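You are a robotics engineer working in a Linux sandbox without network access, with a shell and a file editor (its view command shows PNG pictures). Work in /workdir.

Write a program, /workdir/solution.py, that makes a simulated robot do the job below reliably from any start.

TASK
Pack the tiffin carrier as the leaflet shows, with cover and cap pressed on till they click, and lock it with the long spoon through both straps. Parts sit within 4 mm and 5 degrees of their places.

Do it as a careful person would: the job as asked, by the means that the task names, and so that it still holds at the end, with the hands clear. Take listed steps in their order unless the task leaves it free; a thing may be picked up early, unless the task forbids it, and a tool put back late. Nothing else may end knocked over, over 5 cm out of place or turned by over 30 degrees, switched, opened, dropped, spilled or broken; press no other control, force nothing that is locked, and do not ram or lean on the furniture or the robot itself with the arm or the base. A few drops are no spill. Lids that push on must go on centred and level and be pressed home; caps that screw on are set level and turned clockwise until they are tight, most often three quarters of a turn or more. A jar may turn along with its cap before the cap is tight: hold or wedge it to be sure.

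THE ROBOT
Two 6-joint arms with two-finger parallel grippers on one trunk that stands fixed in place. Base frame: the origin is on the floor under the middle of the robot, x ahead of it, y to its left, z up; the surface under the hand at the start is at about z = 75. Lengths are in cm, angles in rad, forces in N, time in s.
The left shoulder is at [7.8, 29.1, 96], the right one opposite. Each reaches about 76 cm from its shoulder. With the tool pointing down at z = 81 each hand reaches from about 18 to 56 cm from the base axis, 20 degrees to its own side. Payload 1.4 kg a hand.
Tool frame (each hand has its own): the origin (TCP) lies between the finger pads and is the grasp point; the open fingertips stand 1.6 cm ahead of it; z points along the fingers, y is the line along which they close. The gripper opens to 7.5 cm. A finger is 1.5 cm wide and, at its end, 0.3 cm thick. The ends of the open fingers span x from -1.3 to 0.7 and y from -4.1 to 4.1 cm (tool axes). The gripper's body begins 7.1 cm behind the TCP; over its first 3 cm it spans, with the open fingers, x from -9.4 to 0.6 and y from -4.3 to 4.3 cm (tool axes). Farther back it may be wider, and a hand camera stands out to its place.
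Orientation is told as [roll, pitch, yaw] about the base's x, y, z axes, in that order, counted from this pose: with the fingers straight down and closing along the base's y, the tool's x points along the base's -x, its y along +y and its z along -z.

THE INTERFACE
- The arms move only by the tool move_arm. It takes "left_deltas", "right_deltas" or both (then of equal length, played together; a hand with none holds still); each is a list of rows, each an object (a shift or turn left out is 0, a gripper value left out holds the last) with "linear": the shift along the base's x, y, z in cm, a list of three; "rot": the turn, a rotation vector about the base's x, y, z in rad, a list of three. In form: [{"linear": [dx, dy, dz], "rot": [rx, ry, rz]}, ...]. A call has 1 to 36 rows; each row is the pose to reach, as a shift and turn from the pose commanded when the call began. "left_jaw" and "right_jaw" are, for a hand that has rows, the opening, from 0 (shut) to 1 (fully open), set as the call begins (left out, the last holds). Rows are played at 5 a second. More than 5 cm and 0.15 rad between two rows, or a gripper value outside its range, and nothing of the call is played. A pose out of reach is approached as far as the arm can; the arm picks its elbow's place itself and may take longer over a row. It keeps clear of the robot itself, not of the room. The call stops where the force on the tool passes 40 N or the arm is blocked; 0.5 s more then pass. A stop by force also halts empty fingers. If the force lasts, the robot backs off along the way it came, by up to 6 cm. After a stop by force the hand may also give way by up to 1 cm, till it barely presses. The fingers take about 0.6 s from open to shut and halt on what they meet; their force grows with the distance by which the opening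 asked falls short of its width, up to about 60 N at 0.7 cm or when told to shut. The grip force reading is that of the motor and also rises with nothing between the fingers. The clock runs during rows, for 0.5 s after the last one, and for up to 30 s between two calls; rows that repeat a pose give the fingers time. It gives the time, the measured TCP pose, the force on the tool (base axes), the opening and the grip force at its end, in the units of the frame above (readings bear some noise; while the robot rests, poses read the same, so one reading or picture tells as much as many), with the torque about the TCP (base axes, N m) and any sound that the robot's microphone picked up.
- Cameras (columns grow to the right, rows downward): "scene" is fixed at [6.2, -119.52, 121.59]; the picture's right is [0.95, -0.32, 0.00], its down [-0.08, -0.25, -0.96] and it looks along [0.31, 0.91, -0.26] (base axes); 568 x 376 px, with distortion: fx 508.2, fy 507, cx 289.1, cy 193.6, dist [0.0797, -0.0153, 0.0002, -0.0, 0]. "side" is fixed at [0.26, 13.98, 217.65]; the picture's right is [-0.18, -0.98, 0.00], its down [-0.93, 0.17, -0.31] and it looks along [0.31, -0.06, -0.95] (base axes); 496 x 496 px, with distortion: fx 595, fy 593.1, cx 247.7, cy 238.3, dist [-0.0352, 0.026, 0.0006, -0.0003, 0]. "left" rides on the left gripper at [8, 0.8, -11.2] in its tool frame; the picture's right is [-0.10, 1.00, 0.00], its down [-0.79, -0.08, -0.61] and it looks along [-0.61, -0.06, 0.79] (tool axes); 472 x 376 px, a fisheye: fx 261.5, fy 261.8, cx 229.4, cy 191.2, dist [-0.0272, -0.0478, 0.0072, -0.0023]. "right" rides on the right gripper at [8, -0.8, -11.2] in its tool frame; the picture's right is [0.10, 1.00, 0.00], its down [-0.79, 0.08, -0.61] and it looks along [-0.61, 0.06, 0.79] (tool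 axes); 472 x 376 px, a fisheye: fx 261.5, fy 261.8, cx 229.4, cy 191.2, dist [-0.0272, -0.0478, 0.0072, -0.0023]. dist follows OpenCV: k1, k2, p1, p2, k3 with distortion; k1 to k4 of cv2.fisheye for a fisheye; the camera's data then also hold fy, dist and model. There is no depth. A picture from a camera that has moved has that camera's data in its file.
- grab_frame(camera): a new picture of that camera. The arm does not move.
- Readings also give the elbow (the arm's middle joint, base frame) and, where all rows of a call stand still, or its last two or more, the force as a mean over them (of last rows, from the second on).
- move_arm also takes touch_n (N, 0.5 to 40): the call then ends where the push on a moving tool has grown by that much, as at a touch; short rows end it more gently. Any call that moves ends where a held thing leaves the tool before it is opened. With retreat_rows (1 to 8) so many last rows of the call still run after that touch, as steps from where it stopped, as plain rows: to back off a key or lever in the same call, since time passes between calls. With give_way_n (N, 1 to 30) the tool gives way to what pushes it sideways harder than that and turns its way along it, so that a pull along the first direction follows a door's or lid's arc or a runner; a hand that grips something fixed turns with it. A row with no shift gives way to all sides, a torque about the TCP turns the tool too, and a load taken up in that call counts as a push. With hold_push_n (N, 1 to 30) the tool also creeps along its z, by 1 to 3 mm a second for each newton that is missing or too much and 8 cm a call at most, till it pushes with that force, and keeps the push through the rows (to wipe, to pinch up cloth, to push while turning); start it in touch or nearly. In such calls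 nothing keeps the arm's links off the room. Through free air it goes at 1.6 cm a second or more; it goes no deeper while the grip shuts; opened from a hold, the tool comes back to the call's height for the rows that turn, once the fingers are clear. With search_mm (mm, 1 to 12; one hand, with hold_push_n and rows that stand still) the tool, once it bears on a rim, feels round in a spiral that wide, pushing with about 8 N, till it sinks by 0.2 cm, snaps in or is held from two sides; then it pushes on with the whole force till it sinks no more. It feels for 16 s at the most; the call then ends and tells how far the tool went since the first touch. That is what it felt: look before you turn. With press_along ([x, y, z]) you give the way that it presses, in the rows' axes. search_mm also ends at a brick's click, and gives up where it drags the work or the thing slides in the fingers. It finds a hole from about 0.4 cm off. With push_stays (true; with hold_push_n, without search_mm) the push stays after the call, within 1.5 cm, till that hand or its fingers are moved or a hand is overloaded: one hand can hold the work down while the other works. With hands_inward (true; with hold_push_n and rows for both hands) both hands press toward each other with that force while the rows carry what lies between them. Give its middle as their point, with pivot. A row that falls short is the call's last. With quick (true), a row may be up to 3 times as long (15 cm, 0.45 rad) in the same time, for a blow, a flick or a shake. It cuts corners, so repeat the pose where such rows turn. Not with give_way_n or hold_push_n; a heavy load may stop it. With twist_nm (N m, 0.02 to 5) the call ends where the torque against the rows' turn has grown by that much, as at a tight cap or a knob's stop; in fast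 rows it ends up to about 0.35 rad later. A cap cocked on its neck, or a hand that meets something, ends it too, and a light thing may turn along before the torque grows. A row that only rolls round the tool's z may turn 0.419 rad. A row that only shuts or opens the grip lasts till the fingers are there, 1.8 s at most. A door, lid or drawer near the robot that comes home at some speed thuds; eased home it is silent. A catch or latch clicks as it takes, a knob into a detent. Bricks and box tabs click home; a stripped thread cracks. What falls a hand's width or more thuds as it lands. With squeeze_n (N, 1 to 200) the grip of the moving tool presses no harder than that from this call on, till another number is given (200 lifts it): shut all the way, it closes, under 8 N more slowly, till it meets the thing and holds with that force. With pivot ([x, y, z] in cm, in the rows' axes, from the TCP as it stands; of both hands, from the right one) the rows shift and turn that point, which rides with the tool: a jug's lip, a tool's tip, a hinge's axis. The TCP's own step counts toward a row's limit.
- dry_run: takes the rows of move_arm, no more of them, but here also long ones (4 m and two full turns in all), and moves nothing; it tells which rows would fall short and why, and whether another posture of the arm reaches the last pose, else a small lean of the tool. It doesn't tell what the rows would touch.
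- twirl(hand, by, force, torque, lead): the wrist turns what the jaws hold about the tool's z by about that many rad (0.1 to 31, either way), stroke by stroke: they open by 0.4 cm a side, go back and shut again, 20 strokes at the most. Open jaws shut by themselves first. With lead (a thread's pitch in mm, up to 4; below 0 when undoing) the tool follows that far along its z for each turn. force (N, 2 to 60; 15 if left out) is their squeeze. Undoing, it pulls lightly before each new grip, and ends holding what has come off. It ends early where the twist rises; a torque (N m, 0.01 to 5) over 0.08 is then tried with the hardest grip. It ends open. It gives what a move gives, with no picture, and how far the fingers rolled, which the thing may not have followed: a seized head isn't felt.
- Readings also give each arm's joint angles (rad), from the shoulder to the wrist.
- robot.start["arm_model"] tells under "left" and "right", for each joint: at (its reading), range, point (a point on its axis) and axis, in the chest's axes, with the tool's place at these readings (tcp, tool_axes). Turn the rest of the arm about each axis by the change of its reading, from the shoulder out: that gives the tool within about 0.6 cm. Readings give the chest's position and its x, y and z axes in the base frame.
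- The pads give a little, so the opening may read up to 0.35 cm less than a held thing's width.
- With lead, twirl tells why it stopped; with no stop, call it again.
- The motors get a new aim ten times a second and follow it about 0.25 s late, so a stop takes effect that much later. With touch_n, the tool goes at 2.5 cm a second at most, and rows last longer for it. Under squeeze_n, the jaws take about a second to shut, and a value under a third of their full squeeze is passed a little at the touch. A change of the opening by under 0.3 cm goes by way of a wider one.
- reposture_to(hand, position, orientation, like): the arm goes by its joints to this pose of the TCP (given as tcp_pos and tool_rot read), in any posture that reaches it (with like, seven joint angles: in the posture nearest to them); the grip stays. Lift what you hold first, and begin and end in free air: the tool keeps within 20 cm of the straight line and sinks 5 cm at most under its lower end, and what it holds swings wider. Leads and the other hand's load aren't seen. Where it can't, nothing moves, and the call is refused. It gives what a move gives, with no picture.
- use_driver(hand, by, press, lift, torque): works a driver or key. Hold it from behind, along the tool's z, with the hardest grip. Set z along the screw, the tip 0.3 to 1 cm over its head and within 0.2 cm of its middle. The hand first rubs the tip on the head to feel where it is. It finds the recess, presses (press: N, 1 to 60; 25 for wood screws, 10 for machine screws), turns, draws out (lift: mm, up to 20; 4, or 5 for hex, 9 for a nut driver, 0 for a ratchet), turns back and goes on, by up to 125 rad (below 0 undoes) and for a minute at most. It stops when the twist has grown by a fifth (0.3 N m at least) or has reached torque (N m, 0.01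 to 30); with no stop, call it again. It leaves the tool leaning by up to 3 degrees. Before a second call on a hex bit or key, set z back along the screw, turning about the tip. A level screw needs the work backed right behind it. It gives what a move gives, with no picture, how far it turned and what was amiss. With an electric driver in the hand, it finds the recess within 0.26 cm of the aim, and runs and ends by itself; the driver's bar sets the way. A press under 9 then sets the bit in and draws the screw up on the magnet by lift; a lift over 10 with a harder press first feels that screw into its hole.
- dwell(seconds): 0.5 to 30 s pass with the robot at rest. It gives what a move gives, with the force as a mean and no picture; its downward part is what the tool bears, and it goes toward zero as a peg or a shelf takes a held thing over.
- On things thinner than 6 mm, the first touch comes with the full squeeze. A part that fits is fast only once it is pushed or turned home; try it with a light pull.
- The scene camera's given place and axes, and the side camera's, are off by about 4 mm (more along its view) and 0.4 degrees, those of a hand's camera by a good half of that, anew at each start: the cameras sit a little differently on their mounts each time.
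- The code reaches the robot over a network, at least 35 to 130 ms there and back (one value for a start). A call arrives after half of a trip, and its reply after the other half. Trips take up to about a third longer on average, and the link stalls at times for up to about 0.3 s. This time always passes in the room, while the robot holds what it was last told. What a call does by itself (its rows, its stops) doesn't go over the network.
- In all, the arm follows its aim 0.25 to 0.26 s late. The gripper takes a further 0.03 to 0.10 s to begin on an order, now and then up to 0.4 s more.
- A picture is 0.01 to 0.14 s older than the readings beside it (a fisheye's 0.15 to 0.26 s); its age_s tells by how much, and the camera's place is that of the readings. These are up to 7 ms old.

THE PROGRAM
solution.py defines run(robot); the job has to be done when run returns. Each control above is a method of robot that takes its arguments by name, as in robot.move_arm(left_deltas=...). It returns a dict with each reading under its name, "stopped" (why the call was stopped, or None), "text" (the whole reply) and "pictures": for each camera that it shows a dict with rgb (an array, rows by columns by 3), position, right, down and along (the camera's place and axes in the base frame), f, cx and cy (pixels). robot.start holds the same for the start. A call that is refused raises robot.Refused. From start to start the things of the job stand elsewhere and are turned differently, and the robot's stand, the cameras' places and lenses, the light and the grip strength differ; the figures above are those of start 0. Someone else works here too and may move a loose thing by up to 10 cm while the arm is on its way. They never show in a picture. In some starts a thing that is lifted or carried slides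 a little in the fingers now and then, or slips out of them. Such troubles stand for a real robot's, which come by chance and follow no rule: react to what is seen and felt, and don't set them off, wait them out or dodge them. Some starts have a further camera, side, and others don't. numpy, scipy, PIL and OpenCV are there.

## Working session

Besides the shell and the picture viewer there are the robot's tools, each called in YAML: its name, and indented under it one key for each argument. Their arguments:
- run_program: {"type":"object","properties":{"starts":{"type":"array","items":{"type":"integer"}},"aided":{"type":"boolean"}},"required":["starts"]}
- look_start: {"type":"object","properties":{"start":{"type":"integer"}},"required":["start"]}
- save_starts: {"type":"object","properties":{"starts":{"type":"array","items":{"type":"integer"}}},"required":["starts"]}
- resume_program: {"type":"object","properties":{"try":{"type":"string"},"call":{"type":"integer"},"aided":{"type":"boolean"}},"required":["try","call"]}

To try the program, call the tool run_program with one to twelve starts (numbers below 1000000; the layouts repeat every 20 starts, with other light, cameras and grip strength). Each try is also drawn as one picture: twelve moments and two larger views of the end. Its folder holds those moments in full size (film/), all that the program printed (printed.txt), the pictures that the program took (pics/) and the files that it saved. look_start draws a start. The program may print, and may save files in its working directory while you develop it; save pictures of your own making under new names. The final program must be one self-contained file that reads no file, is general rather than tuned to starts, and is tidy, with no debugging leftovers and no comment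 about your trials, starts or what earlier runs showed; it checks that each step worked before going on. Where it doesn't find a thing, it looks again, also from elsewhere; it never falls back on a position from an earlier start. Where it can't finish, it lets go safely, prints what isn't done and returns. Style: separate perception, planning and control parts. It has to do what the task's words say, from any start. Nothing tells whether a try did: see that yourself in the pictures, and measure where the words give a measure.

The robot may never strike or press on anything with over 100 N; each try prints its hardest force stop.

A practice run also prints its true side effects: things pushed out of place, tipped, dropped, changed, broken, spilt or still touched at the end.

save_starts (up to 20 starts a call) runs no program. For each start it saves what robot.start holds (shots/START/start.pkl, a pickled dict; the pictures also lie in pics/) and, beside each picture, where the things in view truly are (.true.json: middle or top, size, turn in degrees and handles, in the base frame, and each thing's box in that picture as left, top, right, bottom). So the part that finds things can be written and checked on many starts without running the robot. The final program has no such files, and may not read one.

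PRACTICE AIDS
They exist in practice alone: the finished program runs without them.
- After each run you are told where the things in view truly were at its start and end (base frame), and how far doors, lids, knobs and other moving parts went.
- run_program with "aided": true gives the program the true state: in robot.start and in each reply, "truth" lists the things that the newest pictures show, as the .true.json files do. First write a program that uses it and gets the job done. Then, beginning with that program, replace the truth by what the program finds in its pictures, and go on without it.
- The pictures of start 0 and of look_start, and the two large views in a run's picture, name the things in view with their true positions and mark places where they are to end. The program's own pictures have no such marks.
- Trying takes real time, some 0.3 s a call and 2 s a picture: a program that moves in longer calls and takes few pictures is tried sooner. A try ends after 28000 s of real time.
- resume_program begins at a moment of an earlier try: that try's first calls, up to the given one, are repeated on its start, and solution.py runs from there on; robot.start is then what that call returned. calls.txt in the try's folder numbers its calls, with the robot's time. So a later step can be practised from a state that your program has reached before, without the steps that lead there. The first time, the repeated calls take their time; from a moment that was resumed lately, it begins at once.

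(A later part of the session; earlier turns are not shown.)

run_program:
  starts: [84,85,86,87,88,89,90,91,92,93,94,95]

```text
start 84: the program ran to its end; ended at 935 s after 477 calls; force stops 0; side effects: none; picture: runs/048_start84/film.png
truly, at the start (base frame, cm): carrier frame middle [41.9, -6.7, 82.6], turned 35.0 degrees; dal tin middle [32.7, 25.0, 77.8], turned -122.0 degrees; rice tin middle [34.3, -23.8, 77.8], turned -121.0 degrees; bread tin middle [40.4, 43.5, 77.0], turned -162.0 degrees; pickle pot middle [53.0, 36.4, 76.9], turned -14.0 degrees; carrier lid middle [35.0, -43.5, 77.8], turned 88.0 degrees; locking spoon middle [49.2, -32.8, 76.9], turned -95.0 degrees; dal cover middle [47.3, 12.5, 76.5], turned -90.0 degrees; pot cap middle [37.6, 7.7, 76.3], turned 153.0 degrees; second tiffin board middle [43.0, -34.2, 76.0], turned -95.0 degrees; first tiffin board middle [40.8, 21.0, 75.4], turned -90.0 degrees; teaspoon middle [54.5, 23.0, 75.7], turned -84.0 degrees; tumbler middle [58.0, 9.5, 79.6], turned -90.0 degrees
truly, at the end (base frame, cm): carrier frame middle [40.0, -7.1, 82.6], turned -112.0 degrees; dal tin middle [40.0, -7.2, 77.4], turned -112.0 degrees; rice tin middle [39.9, -7.2, 81.4], turned -112.0 degrees; bread tin middle [39.9, -7.1, 85.4], turned 68.0 degrees; pickle pot middle [39.9, -7.2, 85.1], turned -155.0 degrees; carrier lid middle [39.9, -7.0, 89.4], turned 68.0 degrees; locking spoon middle [39.5, -8.4, 88.3], turned -112.0 degrees; dal cover middle [40.0, -7.2, 78.4], turned -22.0 degrees; pot cap middle [39.9, -7.2, 86.2], turned 71.0 degrees; toothpick holder middle [32.8, -56.1, 76.4], turned -46.0 degrees; holder cap middle [30.4, -58.4, 76.4], turned -49.0 degrees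; second tiffin board middle [43.1, -34.2, 76.0], turned -95.0 degrees; curry plate middle [34.6, -71.7, 76.4], turned -50.0 degrees; first tiffin board middle [40.8, 21.0, 75.4], turned -90.0 degrees; jug lid middle [53.2, -80.2, 97.0], turned 28.0 degrees
Taking it up again: the frame is not where it was
The carrier is packed and locked.

start 85: the program ran to its end; ended at 938 s after 489 calls; force stops 0; side effects: none; picture: runs/048_start85/film.png
truly, at the start (base frame, cm): carrier frame middle [57.1, 0.1, 82.6], turned -109.0 degrees; dal tin middle [38.6, 18.0, 77.8], turned -92.0 degrees; rice tin middle [39.7, -0.6, 77.0], turned 18.0 degrees; bread tin middle [35.7, 35.9, 77.8], turned -46.0 degrees; pickle pot middle [49.2, 43.0, 76.8], turned -172.0 degrees; carrier lid middle [42.2, -38.0, 77.8], turned 33.0 degrees; locking spoon middle [55.4, -24.8, 76.9], turned -81.0 degrees; dal cover middle [50.8, 17.2, 76.5], turned -92.0 degrees; pot cap middle [58.3, 45.8, 75.5], turned -107.0 degrees; toothpick holder middle [37.8, -51.1, 76.4], turned -46.0 degrees; holder cap middle [35.4, -53.4, 76.4], turned -49.0 degrees; first tiffin board middle [44.5, 25.9, 75.4], turned -92.0 degrees; second tiffin board middle [49.8, -27.7, 76.0], turned -81.0 degrees; curry plate middle [39.6, -66.7, 76.4], turned -50.0 degrees; teaspoon middle [59.5, 28.0, 75.7], turned -84.0 degrees; tumbler middle [63.0, 14.5, 79.6], turned -90.0 degrees
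truly, at the end (base frame, cm): carrier frame middle [42.9, 0.6, 82.6], turned -91.0 degrees; dal tin middle [42.8, 0.5, 77.4], turned -91.0 degrees; rice tin middle [42.8, 0.5, 81.4], turned 88.0 degrees; bread tin middle [42.8, 0.6, 85.4], turned -92.0 degrees; pickle pot middle [42.8, 0.5, 85.1], turned 99.0 degrees; carrier lid middle [43.0, 0.6, 89.4], turned 88.0 degrees; locking spoon middle [42.8, -0.8, 88.3], turned -91.0 degrees; dal cover middle [42.8, 0.5, 78.4], turned -4.0 degrees; pot cap middle [42.8, 0.5, 86.2], turned -108.0 degrees; holder cap middle [35.4, -53.4, 76.4], turned -49.0 degrees; toothpick holder middle [37.8, -51.1, 76.4], turned -46.0 degrees; curry plate middle [39.6, -66.7, 76.4], turned -50.0 degrees; first tiffin board middle [44.5, 25.9, 75.4], turned -92.0 degrees; second tiffin board middle [49.8, -27.7, 76.0], turned -81.0 degrees; jug lid middle [58.2, -75.2, 97.0], turned 28.0 degrees
Taking it up again: the rice is not where it was
The carrier is packed and locked.

start 86: the program ran to its end; ended at 871 s after 434 calls; force stops 0; side effects: none; picture: runs/048_start86/film.png
truly, at the start (base frame, cm): carrier frame middle [46.0, -4.2, 82.6], turned -75.0 degrees; dal tin middle [37.6, 14.5, 77.8], turned -2.0 degrees; rice tin middle [29.7, -18.4, 77.8], turned -71.0 degrees; bread tin middle [41.3, 43.6, 77.6], turned 159.0 degrees; pickle pot middle [24.7, 44.9, 76.3], turned 1.0 degrees; carrier lid middle [28.7, -38.1, 77.8], turned -140.0 degrees; locking spoon middle [45.0, -27.9, 76.9], turned -94.0 degrees; dal cover middle [31.9, 0.5, 75.7], turned -74.0 degrees; pot cap middle [23.5, 30.1, 76.1], turned 170.0 degrees; second tiffin board middle [38.9, -29.6, 76.0], turned -94.0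 degrees; first tiffin board middle [35.8, 26.0, 75.4], turned -90.0 degrees; tumbler middle [53.0, 14.5, 79.6], turned -90.0 degrees; teaspoon middle [49.5, 28.0, 75.7], turned -84.0 degrees; leaflet middle [69.0, -27.1, 88.3], turned -90.0 degrees; toothpick holder middle [27.8, -51.1, 76.4], turned -46.0 degrees; mug middle [66.5, 12.5, 79.7], turned 110.0 degrees
truly, at the end (base frame, cm): carrier frame middle [34.7, -4.6, 82.6], turned -67.0 degrees; dal tin middle [34.6, -4.7, 77.4], turned -67.0 degrees; rice tin middle [34.6, -4.6, 81.4], turned 113.0 degrees; bread tin middle [34.6, -4.5, 85.4], turned 112.0 degrees; pickle pot middle [34.5, -4.6, 85.1], turned 157.0 degrees; carrier lid middle [34.7, -4.7, 89.4], turned -67.0 degrees; locking spoon middle [35.3, -5.9, 88.3], turned -67.0 degrees; dal cover middle [34.6, -4.7, 78.4], turned -144.0 degrees; pot cap middle [34.5, -4.6, 86.2], turned 39.0 degrees; toothpick holder middle [27.8, -51.1, 76.4], turned -46.0 degrees; holder cap middle [25.4, -53.4, 76.4], turned -49.0 degrees; curry plate middle [29.6, -66.7, 76.4], turned -50.0 degrees; second tiffin board middle [38.9, -29.6, 76.0], turned -94.0 degrees; first tiffin board middle [35.8, 26.0, 75.4], turned -90.0 degrees; jug lid middle [48.2, -75.2, 97.0], turned 28.0 degrees; water jug middle [46.0, -76.4, 85.9], turned 28.0 degrees
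The carrier is packed and locked.

start 87: the program ran to its end; ended at 819 s after 452 calls; force stops 0; side effects: none; picture: runs/048_start87/film.png
truly, at the start (base frame, cm): carrier frame middle [50.4, -14.5, 82.6], turned -131.0 degrees; dal tin middle [32.9, 2.5, 77.8], turned -153.0 degrees; rice tin middle [40.6, -28.7, 77.8], turned -179.0 degrees; bread tin middle [32.5, 27.9, 77.7], turned -114.0 degrees; pickle pot middle [51.0, 34.4, 76.3], turned -119.0 degrees; carrier lid middle [34.9, -51.5, 77.8], turned 104.0 degrees; locking spoon middle [49.7, -41.2, 76.9], turned -93.0 degrees; dal cover middle [33.3, -15.9, 75.7], turned 59.0 degrees; pot cap middle [45.7, 13.8, 76.3], turned 59.0 degrees; first tiffin board middle [40.8, 11.0, 75.4], turned -90.0 degrees; teaspoon middle [54.5, 13.0, 75.7], turned -84.0 degrees; tumbler middle [58.0, -0.5, 79.6], turned -90.0 degrees; second tiffin board middle [43.6, -43.0, 76.0], turned -93.0 degrees
truly, at the end (base frame, cm): carrier frame middle [45.2, -11.6, 82.6], turned -66.0 degrees; dal tin middle [45.2, -11.6, 77.4], turned 114.0 degrees; rice tin middle [45.2, -11.7, 81.4], turned -66.0 degrees; bread tin middle [45.2, -11.5, 85.4], turned 115.0 degrees; pickle pot middle [45.3, -11.5, 85.1], turned 22.0 degrees; carrier lid middle [45.2, -11.6, 89.4], turned 114.0 degrees; locking spoon middle [45.9, -13.2, 88.3], turned -66.0 degrees; dal cover middle [45.2, -11.6, 78.4], turned -37.0 degrees; pot cap middle [45.3, -11.5, 86.2], turned 36.0 degrees; second tiffin board middle [43.6, -43.0, 76.0], turned -92.0 degrees; toothpick holder middle [32.8, -66.1, 76.4], turned -46.0 degrees; holder cap middle [30.4, -68.4, 76.4], turned -49.0 degrees
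The carrier is packed and locked.

start 88: the program ran to its end; ended at 880 s after 474 calls; force stops 0; side effects: none; picture: runs/048_start88/film.png
truly, at the start (base frame, cm): carrier frame middle [55.4, -16.1, 82.6], turned -112.0 degrees; dal tin middle [39.7, 5.0, 77.8], turned -88.0 degrees; rice tin middle [37.3, -24.1, 77.5], turned -14.0 degrees; bread tin middle [40.4, 26.6, 77.8], turned 94.0 degrees; pickle pot middle [49.4, 13.5, 77.1], turned 119.0 degrees; carrier lid middle [40.6, -46.9, 77.8], turned -61.0 degrees; locking spoon middle [53.0, -41.5, 76.9], turned -90.0 degrees; dal cover middle [51.9, 4.9, 76.5], turned -88.0 degrees; pot cap middle [42.3, 16.2, 76.3], turned -123.0 degrees; second tiffin board middle [47.0, -43.5, 76.0], turned -90.0 degrees; first tiffin board middle [45.2, 13.2, 75.4], turned -88.0 degrees; tumbler middle [63.0, -0.5, 79.6], turned -90.0 degrees
truly, at the end (base frame, cm): carrier frame middle [43.4, -9.6, 82.6], turned -66.0 degrees; dal tin middle [43.4, -9.7, 77.4], turned -66.0 degrees; rice tin middle [43.3, -9.5, 81.4], turned -65.0 degrees; bread tin middle [43.4, -9.7, 85.4], turned 114.0 degrees; pickle pot middle [43.5, -9.7, 85.1], turned 99.0 degrees; carrier lid middle [43.5, -9.6, 89.4], turned -66.0 degrees; locking spoon middle [44.3, -11.2, 88.3], turned -66.0 degrees; dal cover middle [43.4, -9.7, 78.4], turned -81.0 degrees; pot cap middle [43.5, -9.7, 86.2], turned -175.0 degrees; toothpick holder middle [37.8, -66.1, 76.4], turned -46.0 degrees; second tiffin board middle [47.0, -43.5, 76.0], turned -90.0 degrees; holder cap middle [35.4, -68.4, 76.4], turned -49.0 degrees
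The carrier is packed and locked.

start 89: the program ran to its end; ended at 1212 s after 621 calls; force stops 0; side effects: none; picture: runs/048_start89/film.png
truly, at the start (base frame, cm): carrier frame middle [52.3, -13.0, 82.6], turned 12.0 degrees; dal tin middle [45.1, 3.0, 77.8], turned -90.0 degrees; rice tin middle [48.1, -28.0, 77.8], turned 21.0 degrees; bread tin middle [47.6, 22.3, 77.8], turned -95.0 degrees; pickle pot middle [57.6, 31.2, 76.3], turned -1.0 degrees; carrier lid middle [51.8, -52.9, 77.8], turned 167.0 degrees; locking spoon middle [62.4, -39.5, 76.9], turned -90.0 degrees; dal cover middle [57.3, 2.5, 76.5], turned -90.0 degrees; pot cap middle [37.7, 13.6, 75.9], turned -116.0 degrees; second tiffin board middle [56.4, -41.5, 76.0], turned -90.0 degrees
truly, at the end (base frame, cm): carrier frame middle [47.6, -11.6, 82.6], turned -67.0 degrees; dal tin middle [47.6, -11.8, 77.4], turned -66.0 degrees; rice tin middle [47.6, -11.8, 81.4], turned -66.0 degrees; bread tin middle [47.5, -11.6, 85.4], turned -66.0 degrees; pickle pot middle [47.6, -11.5, 85.1], turned -23.0 degrees; carrier lid middle [47.7, -11.6, 89.4], turned -67.0 degrees; locking spoon middle [48.4, -13.1, 88.3], turned -66.0 degrees; dal cover middle [47.6, -11.8, 78.4], turned -82.0 degrees; pot cap middle [47.6, -11.5, 86.2], turned 118.0 degrees; toothpick holder middle [42.8, -66.1, 76.4], turned -46.0 degrees; holder cap middle [40.4, -68.4, 76.4], turned -49.0 degrees; second tiffin board middle [56.4, -41.5, 76.0], turned -90.0 degrees
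The carrier is packed and locked.

start 90: the program ran to its end; ended at 886 s after 484 calls; force stops 0; side effects: none; picture: runs/048_start90/film.png
truly, at the start (base frame, cm): carrier frame middle [45.2, -17.0, 82.6], turned -145.0 degrees; dal tin middle [43.4, 0.1, 77.8], turned -75.0 degrees; rice tin middle [43.0, -34.9, 77.8], turned -136.0 degrees; bread tin middle [42.6, 23.2, 77.8], turned 48.0 degrees; pickle pot middle [62.7, 29.7, 76.3], turned 117.0 degrees; carrier lid middle [41.3, -51.9, 77.8], turned -54.0 degrees; locking spoon middle [58.0, -43.0, 76.9], turned -92.0 degrees; dal cover middle [57.1, 3.2, 76.5], turned -90.0 degrees; pot cap middle [54.9, 19.7, 76.3], turned 175.0 degrees; first tiffin board middle [50.6, 11.7, 75.4], turned -90.0 degrees; second tiffin board middle [51.9, -44.9, 76.0], turned -92.0 degrees
truly, at the end (base frame, cm): carrier frame middle [44.8, -11.0, 82.6], turned -91.0 degrees; dal tin middle [44.7, -11.1, 77.4], turned -91.0 degrees; rice tin middle [44.8, -11.1, 81.4], turned -92.0 degrees; bread tin middle [44.8, -10.9, 85.4], turned -92.0 degrees; pickle pot middle [44.7, -10.9, 85.1], turned 119.0 degrees; carrier lid middle [44.8, -11.1, 89.4], turned -92.0 degrees; locking spoon middle [44.8, -12.5, 88.3], turned -92.0 degrees; dal cover middle [44.7, -11.1, 78.4], turned -107.0 degrees; pot cap middle [44.7, -10.9, 86.2], turned 157.0 degrees; toothpick holder middle [42.8, -66.1, 76.4], turned -46.0 degrees; holder cap middle [40.4, -68.4, 76.4], turned -49.0 degrees; second tiffin board middle [51.9, -44.9, 76.0], turned -92.0 degrees
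Taking it up again: the pot is not seen in the hand
The carrier is packed and locked.

start 91: the program ran to its end; ended at 821 s after 448 calls; force stops 0; side effects: none; picture: runs/048_start91/film.png
truly, at the start (base frame, cm): carrier frame middle [49.1, 0.7, 82.6], turned -84.0 degrees; dal tin middle [25.9, 7.6, 77.0], turned -51.0 degrees; rice tin middle [27.9, -14.5, 77.8], turned -84.0 degrees; bread tin middle [26.0, 42.7, 77.8], turned -140.0 degrees; pickle pot middle [31.3, 24.2, 77.1], turned 151.0 degrees; carrier lid middle [32.8, -31.4, 77.8], turned -92.0 degrees; locking spoon middle [44.8, -21.8, 76.9], turned -92.0 degrees; dal cover middle [41.7, 16.3, 76.5], turned 171.0 degrees; pot cap middle [44.5, 48.4, 75.9], turned -156.0 degrees; first tiffin board middle [35.0, 30.4, 75.4], turned -89.0 degrees; tumbler middle [53.0, 19.5, 79.6], turned -90.0 degrees; teaspoon middle [49.5, 33.0, 75.7], turned -84.0 degrees; second tiffin board middle [38.8, -23.6, 76.0], turned -92.0 degrees; mug middle [66.5, 17.5, 79.7], turned 110.0 degrees; leaflet middle [67.1, -21.6, 88.3], turned -91.0 degrees; toothpick holder middle [27.8, -46.1, 76.4], turned -46.0 degrees
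truly, at the end (base frame, cm): carrier frame middle [39.2, -0.2, 82.6], turned -89.0 degrees; dal tin middle [39.1, -0.3, 77.4], turned -90.0 degrees; rice tin middle [39.1, -0.3, 81.4], turned -89.0 degrees; bread tin middle [39.1, -0.3, 85.4], turned 91.0 degrees; pickle pot middle [39.1, -0.3, 85.1], turned 77.0 degrees; carrier lid middle [39.2, -0.3, 89.4], turned -89.0 degrees; locking spoon middle [39.2, -1.5, 88.3], turned -89.0 degrees; dal cover middle [39.1, -0.3, 78.4], turned -99.0 degrees; pot cap middle [39.1, -0.3, 86.2], turned 58.0 degrees; holder cap middle [25.4, -48.4, 76.4], turned -49.0 degrees; toothpick holder middle [27.8, -46.1, 76.4], turned -46.0 degrees; curry plate middle [29.6, -61.7, 76.4], turned -50.0 degrees; first tiffin board middle [35.0, 30.4, 75.4], turned -89.0 degrees; jug lid middle [48.2, -70.2, 97.0], turned 28.0 degrees; water jug middle [46.0, -71.4, 85.9], turned 28.0 degrees; second tiffin board middle [38.8, -23.6, 76.0], turned -92.0 degrees
The carrier is packed and locked.

start 92: the program ran to its end; ended at 1298 s after 700 calls; force stops 0; side effects: none; picture: runs/048_start92/film.png
truly, at the start (base frame, cm): carrier frame middle [58.2, 1.1, 82.6], turned -79.0 degrees; dal tin middle [42.2, -0.9, 77.0], turned 55.0 degrees; rice tin middle [43.6, -18.1, 77.8], turned -146.0 degrees; bread tin middle [36.1, 36.2, 77.8], turned 17.0 degrees; pickle pot middle [49.1, 37.8, 77.1], turned -76.0 degrees; carrier lid middle [41.6, -35.7, 77.8], turned 28.0 degrees; locking spoon middle [57.9, -25.4, 76.9], turned -89.0 degrees; dal cover middle [41.1, 17.9, 76.5], turned 106.0 degrees; pot cap middle [58.0, 38.8, 76.0], turned 13.0 degrees; holder cap middle [35.4, -53.4, 76.4],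 turned -49.0 degrees; toothpick holder middle [37.8, -51.1, 76.4], turned -46.0 degrees; first tiffin board middle [44.7, 26.4, 75.4], turned -94.0 degrees; curry plate middle [39.6, -66.7, 76.4], turned -50.0 degrees; second tiffin board middle [51.9, -27.5, 76.0], turned -89.0 degrees; teaspoon middle [59.5, 28.0, 75.7], turned -84.0 degrees; tumbler middle [63.0, 14.5, 79.6], turned -90.0 degrees
truly, at the end (base frame, cm): carrier frame middle [50.0, -1.4, 82.6], turned -85.0 degrees; dal tin middle [49.9, -1.4, 77.4], turned 94.0 degrees; rice tin middle [49.9, -1.4, 81.4], turned -85.0 degrees; bread tin middle [50.0, -1.4, 85.4], turned -86.0 degrees; pickle pot middle [50.1, -1.5, 85.1], turned -162.0 degrees; carrier lid middle [50.0, -1.3, 89.4], turned 94.0 degrees; locking spoon middle [50.1, -2.8, 88.3], turned -87.0 degrees; dal cover middle [49.9, -1.4, 78.4], turned 22.0 degrees; pot cap middle [50.1, -1.5, 86.2], turned -133.0 degrees; holder cap middle [35.4, -53.4, 76.4], turned -49.0 degrees; toothpick holder middle [37.8, -51.1, 76.4], turned -46.0 degrees; curry plate middle [39.6, -66.7, 76.4], turned -50.0 degrees; first tiffin board middle [44.5, 25.8, 75.4], turned -95.0 degrees; second tiffin board middle [51.9, -27.5, 76.0], turned -89.0 degrees
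Taking it up again: the dal is not where it was
Taking it up again: the cover does not go in
Taking it up again: the cover does not go in
The carrier is packed and locked.

start 93: the program ran to its end; ended at 824 s after 445 calls; force stops 0; side effects: none; picture: runs/048_start93/film.png
truly, at the start (base frame, cm): carrier frame middle [35.1, -4.1, 82.6], turned 142.0 degrees; dal tin middle [32.6, 14.3, 77.8], turned 176.0 degrees; rice tin middle [33.5, -22.1, 77.8], turned -111.0 degrees; bread tin middle [31.9, 36.8, 77.8], turned -61.0 degrees; pickle pot middle [43.9, 37.9, 76.8], turned 155.0 degrees; carrier lid middle [34.3, -42.2, 77.8], turned -89.0 degrees; locking spoon middle [50.1, -31.9, 76.9], turned -89.0 degrees; dal cover middle [47.3, 12.5, 76.5], turned -90.0 degrees; pot cap middle [46.8, 23.5, 76.3], turned -90.0 degrees; first tiffin board middle [40.8, 21.0, 75.4], turned -90.0 degrees; teaspoon middle [54.5, 23.0, 75.7], turned -84.0 degrees; second tiffin board middle [44.2, -34.1, 76.0], turned -89.0 degrees; tumbler middle [58.0, 9.5, 79.6], turned -90.0 degrees
truly, at the end (base frame, cm): carrier frame middle [39.4, -2.5, 82.6], turned 112.0 degrees; dal tin middle [39.5, -2.4, 77.4], turned 112.0 degrees; rice tin middle [39.3, -2.4, 81.4], turned -68.0 degrees; bread tin middle [39.4, -2.6, 85.4], turned -68.0 degrees; pickle pot middle [39.3, -2.6, 85.1], turned -95.0 degrees; carrier lid middle [39.5, -2.5, 89.4], turned -69.0 degrees; locking spoon middle [40.0, -3.9, 88.3], turned -68.0 degrees; dal cover middle [39.5, -2.4, 78.4], turned -9.0 degrees; pot cap middle [39.3, -2.6, 86.2], turned 21.0 degrees; toothpick holder middle [32.8, -56.1, 76.4], turned -46.0 degrees; holder cap middle [30.4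, -58.4, 76.4], turned -49.0 degrees; second tiffin board middle [44.2, -34.1, 76.0], turned -89.0 degrees; curry plate middle [34.6, -71.7, 76.4], turned -50.0 degrees; first tiffin board middle [40.8, 21.0, 75.4], turned -90.0 degrees
Taking it up again: stopped in row 15 (right hand): the held thing left the tool; the commanded pose is now the measured one
The carrier is packed and locked.

start 94: the program ran to its end; ended at 752 s after 405 calls; force stops 0; side effects: none; picture: runs/048_start94/film.png
truly, at the start (base frame, cm): carrier frame middle [50.6, -15.9, 82.6], turned -41.0 degrees; dal tin middle [30.4, 8.0, 77.8], turned 17.0 degrees; rice tin middle [33.6, -22.9, 77.4], turned -42.0 degrees; bread tin middle [30.8, 32.0, 77.6], turned 140.0 degrees; pickle pot middle [42.4, 27.9, 77.1], turned 137.0 degrees; carrier lid middle [33.7, -51.0, 77.8], turned 38.0 degrees; locking spoon middle [50.0, -41.2, 76.9], turned -91.0 degrees; dal cover middle [46.3, 6.0, 76.5], turned -90.0 degrees; pot cap middle [35.8, -9.8, 75.5], turned -61.0 degrees; first tiffin board middle [39.8, 14.5, 75.4], turned -90.0 degrees; second tiffin board middle [43.9, -43.1, 76.0], turned -91.0 degrees; teaspoon middle [54.5, 13.0, 75.7], turned -84.0 degrees; tumbler middle [58.0, -0.5, 79.6], turned -90.0 degrees; toothpick holder middle [32.9, -66.1, 76.4], turned -46.0 degrees
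truly, at the end (base frame, cm): carrier frame middle [38.4, -9.4, 82.6], turned -67.0 degrees; dal tin middle [38.3, -9.4, 77.4], turned -66.0 degrees; rice tin middle [38.2, -9.4, 81.4], turned 113.0 degrees; bread tin middle [38.5, -9.4, 85.4], turned 114.0 degrees; pickle pot middle [38.4, -9.5, 85.1], turned 42.0 degrees; carrier lid middle [38.5, -9.4, 89.4], turned 114.0 degrees; locking spoon middle [39.0, -10.6, 88.3], turned -67.0 degrees; dal cover middle [38.3, -9.4, 78.4], turned -82.0 degrees; pot cap middle [38.4, -9.5, 86.2], turned -111.0 degrees; toothpick holder middle [32.9, -66.1, 76.4], turned -46.0 degrees; second tiffin board middle [44.0, -43.1, 76.0], turned -91.0 degrees; holder cap middle [30.5, -68.4, 76.4], turned -49.0 degrees; first tiffin board middle [39.8, 14.5, 75.4], turned -90.0 degrees
The carrier is packed and locked.

start 95: the program ran to its end; ended at 1068 s after 586 calls; force stops 0; side effects: none; picture: runs/048_start95/film.png
truly, at the start (base frame, cm): carrier frame middle [53.5, -9.7, 82.6], turned -42.0 degrees; dal tin middle [36.1, 7.1, 77.8], turned 31.0 degrees; rice tin middle [34.5, -12.9, 77.0], turned 134.0 degrees; bread tin middle [35.6, 24.3, 77.8], turned 45.0 degrees; pickle pot middle [52.9, 31.6, 77.1], turned -61.0 degrees; carrier lid middle [38.2, -49.9, 77.8], turned 173.0 degrees; locking spoon middle [54.6, -35.4, 76.9], turned -89.0 degrees; dal cover middle [50.9, 7.8, 76.5], turned -89.0 degrees; pot cap middle [48.6, 19.0, 76.3], turned -62.0 degrees; second tiffin board middle [48.6, -37.5, 76.0], turned -89.0 degrees; first tiffin board middle [44.3, 16.1, 75.4], turned -89.0 degrees; tumbler middle [63.0, 4.5, 79.6], turned -90.0 degrees
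truly, at the end (base frame, cm): carrier frame middle [49.6, -12.3, 82.6], turned -65.0 degrees; dal tin middle [49.5, -12.2, 77.4], turned -66.0 degrees; rice tin middle [49.5, -12.2, 81.4], turned 115.0 degrees; bread tin middle [49.6, -12.3, 85.4], turned -65.0 degrees; pickle pot middle [49.6, -12.3, 85.1], turned 100.0 degrees; carrier lid middle [49.6, -12.2, 89.4], turned -65.0 degrees; locking spoon middle [50.1, -13.5, 88.3], turned -66.0 degrees; dal cover middle [49.5, -12.2, 78.4], turned -110.0 degrees; pot cap middle [49.6, -12.3, 86.2], turned -52.0 degrees; toothpick holder middle [37.8, -61.1, 76.4], turned -46.0 degrees; holder cap middle [35.4, -63.4, 76.4], turned -49.0 degrees; second tiffin board middle [48.6, -37.5, 76.0], turned -89.0 degrees; curry plate middle [39.6, -76.7, 76.4], turned -50.0 degrees
Taking it up again: the frame is not where it was
The carrier is packed and locked.
```

```bash
cd /workdir; ls runs/048_start88; grep -n "SEATS\|SPOON_" src/c_models.py | head -20; sed -n 1,139p src/n_fitting.py
```

```text
calls.txt
film
film.png
pics
printed.txt
solution.py
42:SPOON_REST, SPOON_TIP, BOWL, BOWL_RADII = 2.18, -8.95, np.array([6.8, 0, -0.2]), np.array([2.19, 1.51, 0.35])
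43:STEM_WIDTH, SPOON_LYING = 0.75, pose(Z * 0.27, turn(Y * -0.017))
150:            tip, shoulder, neck = np.array([(SPOON_TIP, s * 0.16, z), (-8.1, s * STEM_WIDTH / 2, z), (4.4, s * STEM_WIDTH / 2, z)])
187:SEATS = {'cover': ('dal', (0, 0, 2.3)), 'pot': ('bread', (0, 0, 0.4)), 'cap': ('pot', (0, 0, 1.9)), 'spoon': ('frame', (1.47, 0, sum(SLOT) / 2)),
193:    return 0.0 if name == 'frame' else seat_height(SEATS[name][0]) + SEATS[name][1][2]


# ======================================================================================
# Control 4: bringing a held part to its seat, by sight.
# ======================================================================================

class Fitting:
    STRIDE, SHORT, DEEP, TRIES = 3.5, 0.5, 0.9, 6
    FORCES = (7, 13, 20, 27)

    def __init__(self, watch, transfer):
        self.watch, self.rig, self.world = watch, watch.rig, watch.world
        self.name, self.hand, self.base = transfer.name, transfer.hand, SEATS[transfer.name][0]
        self.seat = inverse(self.world.pose(self.base)) @ transfer.goal
        self.way, self.length = unit(run_up(self.name)), float(np.linalg.norm(run_up(self.name)))
        self.eyes, self.allowance = [self.hand], np.zeros(3)

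    def aim(self, distance):
        """The tool's pose that has the part this far before its seat."""
        return self.world.pose(self.base) @ self.seat @ pose(self.way * distance + self.allowance) @ inverse(self.world.local[self.name])

    def stroke(self, start, end):
        return np.array([self.aim(distance) for distance in np.linspace(start, end, 18)])

    def misses(self, points):
        """How far some points of the part are from their places."""
        return apply(inverse(self.world.pose(self.base) @ self.seat) @ self.world.pose(self.name), points) - points

    def ahead(self, points=np.zeros((1, 3))):
        return float((self.misses(points) @ self.way).max())

    def on_the_way(self):
        miss = self.misses(np.zeros(3))
        return np.linalg.norm(miss - self.ahead() * self.way) < 1.5 and -1 < self.ahead() < self.length

    def look(self):
        seen = self.watch.glance(self.eyes, *dict.fromkeys((self.name, 'frame', self.base)))
        if HIDDEN < seen[self.name] <= GOOD:
            raise Trouble('the %s is not seen in the hand' % self.name)
        return max(seen['frame'], seen[self.base]) > GOOD

    def move(self, distance, speed=0.6):
        touching = distance < gates_of(self.name)[0][0]
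        stopped = self.rig.line(self.hand, self.aim(distance), speed, free=not touching)
        if stopped:
            raise Trouble(stopped)
        if touching:
            self.world.shake('frame', 0.04)
            self.world.shake(self.name, 0.04)
        self.look()

    def advance(self, distance):
        for step in np.linspace(self.ahead(), distance, int(abs(self.ahead() - distance) / self.STRIDE) + 2)[1:]:
            self.move(step)
            if self.ahead() > step + 1.0:
                raise Trouble('the %s is held up' % self.name)

    def pass_gate(self, gate, points):
        """Lines up before a narrow place and goes in; backs off and lines up again if the part is held up."""
        if self.ahead(points) < gate - 0.35:
            return
        if self.name == 'spoon':
            tolerances = (0.3, 0.1, 0.05, 0.06, 0.02, 0.02)
        else:
            tolerances = (0.06, 0.06, 0.3, 0.025, 0.025, 0.5) if self.name in ROUND else (0.05, 0.15, 0.3, 0.03, 0.02, 0.03)
        for _ in range(self.TRIES):
            self.advance(gate + self.SHORT)
            for _ in range(3):
                focus = self.world.local[self.name] @ pose(points.mean(0))
                onward = -(self.world.pose(self.name)[:3, :3] @ self.way)
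                if not self.rig.trim(self.hand, self.aim(gate + self.SHORT), focus, tolerances, onward):
                    break
                self.look()
            self.move(max(gate - self.DEEP, -0.3), 0.35)
            if self.ahead(points) < gate - 0.35:
                self.allowance = np.zeros(3)
                return
            miss = self.misses(points).mean(0)
            self.allowance = np.clip(self.allowance - (0.7 * miss + 0.04 * np.sign(miss)) * (1 - np.abs(self.way)), -0.2, 0.2)
        raise Trouble('the %s does not go in' % self.name)

    def press(self):
        """Presses ever harder till the part clicks, then eases off."""
        arm, centre = self.rig.arms[self.hand], self.world.local[self.name][:3, 3]
        for force in self.FORCES:
            if arm.clicked or self.rig.press(self.hand, force, centre):
                break
        if not arm.astray:
            self.rig.press(self.hand, 1.0, centre)
        if not arm.clicked:
            raise Trouble('the %s did not click' % self.name)

    def bring_in(self):
        rig, arm = self.rig, self.rig.arms[self.hand]
        if not self.on_the_way():
            self.watch.park(other_hand(self.hand))
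            rig.travel(self.hand, self.aim(self.length), None, (self.hand, self.stroke(self.length, 0)))
            self.world.shake(self.name, 0.08)
            self.world.shake('frame', 0.04)
        if self.name == 'spoon':
            self.post_lookout()
        if not self.look():
            self.watch.lost.add('frame')
            raise Trouble('the carrier is not where it was')
        arm.clicked = False
        for gate, points in gates_of(self.name):
            self.pass_gate(gate, points)
        if self.ahead() > 1.0:
            self.advance(0.6)
        if self.name == 'spoon':
            for _ in range(self.TRIES):
                if abs(self.ahead()) > 0.12:
                    self.move(0, 0.35)
            return
        arm.bear(0.0)
        self.move(-0.3, 0.35)
        if self.ahead() > 0.35:
            raise Trouble('the %s does not go home' % self.name)
        if self.name in PRESSED:
            self.press()

    def withdraw(self):
        if self.on_the_way():
            self.rig.go(self.hand, self.world.pose(self.hand) @ self.world.local[self.name] @ pose(self.way * (self.length - self.ahead()))
                        @ inverse(self.world.local[self.name]), 0.6, free=False)

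    def post_lookout(self):
        """Has the other hand's camera watch the slots from the side."""
        world, planner, other = self.world, self.rig.planner, other_hand(self.hand)
        seat = world.pose(self.base) @ self.seat
        swept = np.vstack([planner.arm_points(self.hand) - seat[:3, 0] * gone for gone in np.linspace(0, self.ahead(), 4)])
        for _ in range(3):
            for tool in planner.viewpoints(other, seat[:3, 3], 21, 2, (), seat[:3, 0], swept):
                swerved = pose(2.0 * unit((tool - self.aim(0))[:3, 3])) @ self.stroke(self.ahead(), -1.5)
                route = self.rig.plan(other, tool, 0.0, (self.hand, swerved))
                if route is not None:
                    self.rig.drive(other, route)
                    self.eyes = [other, self.hand]
                    return
```

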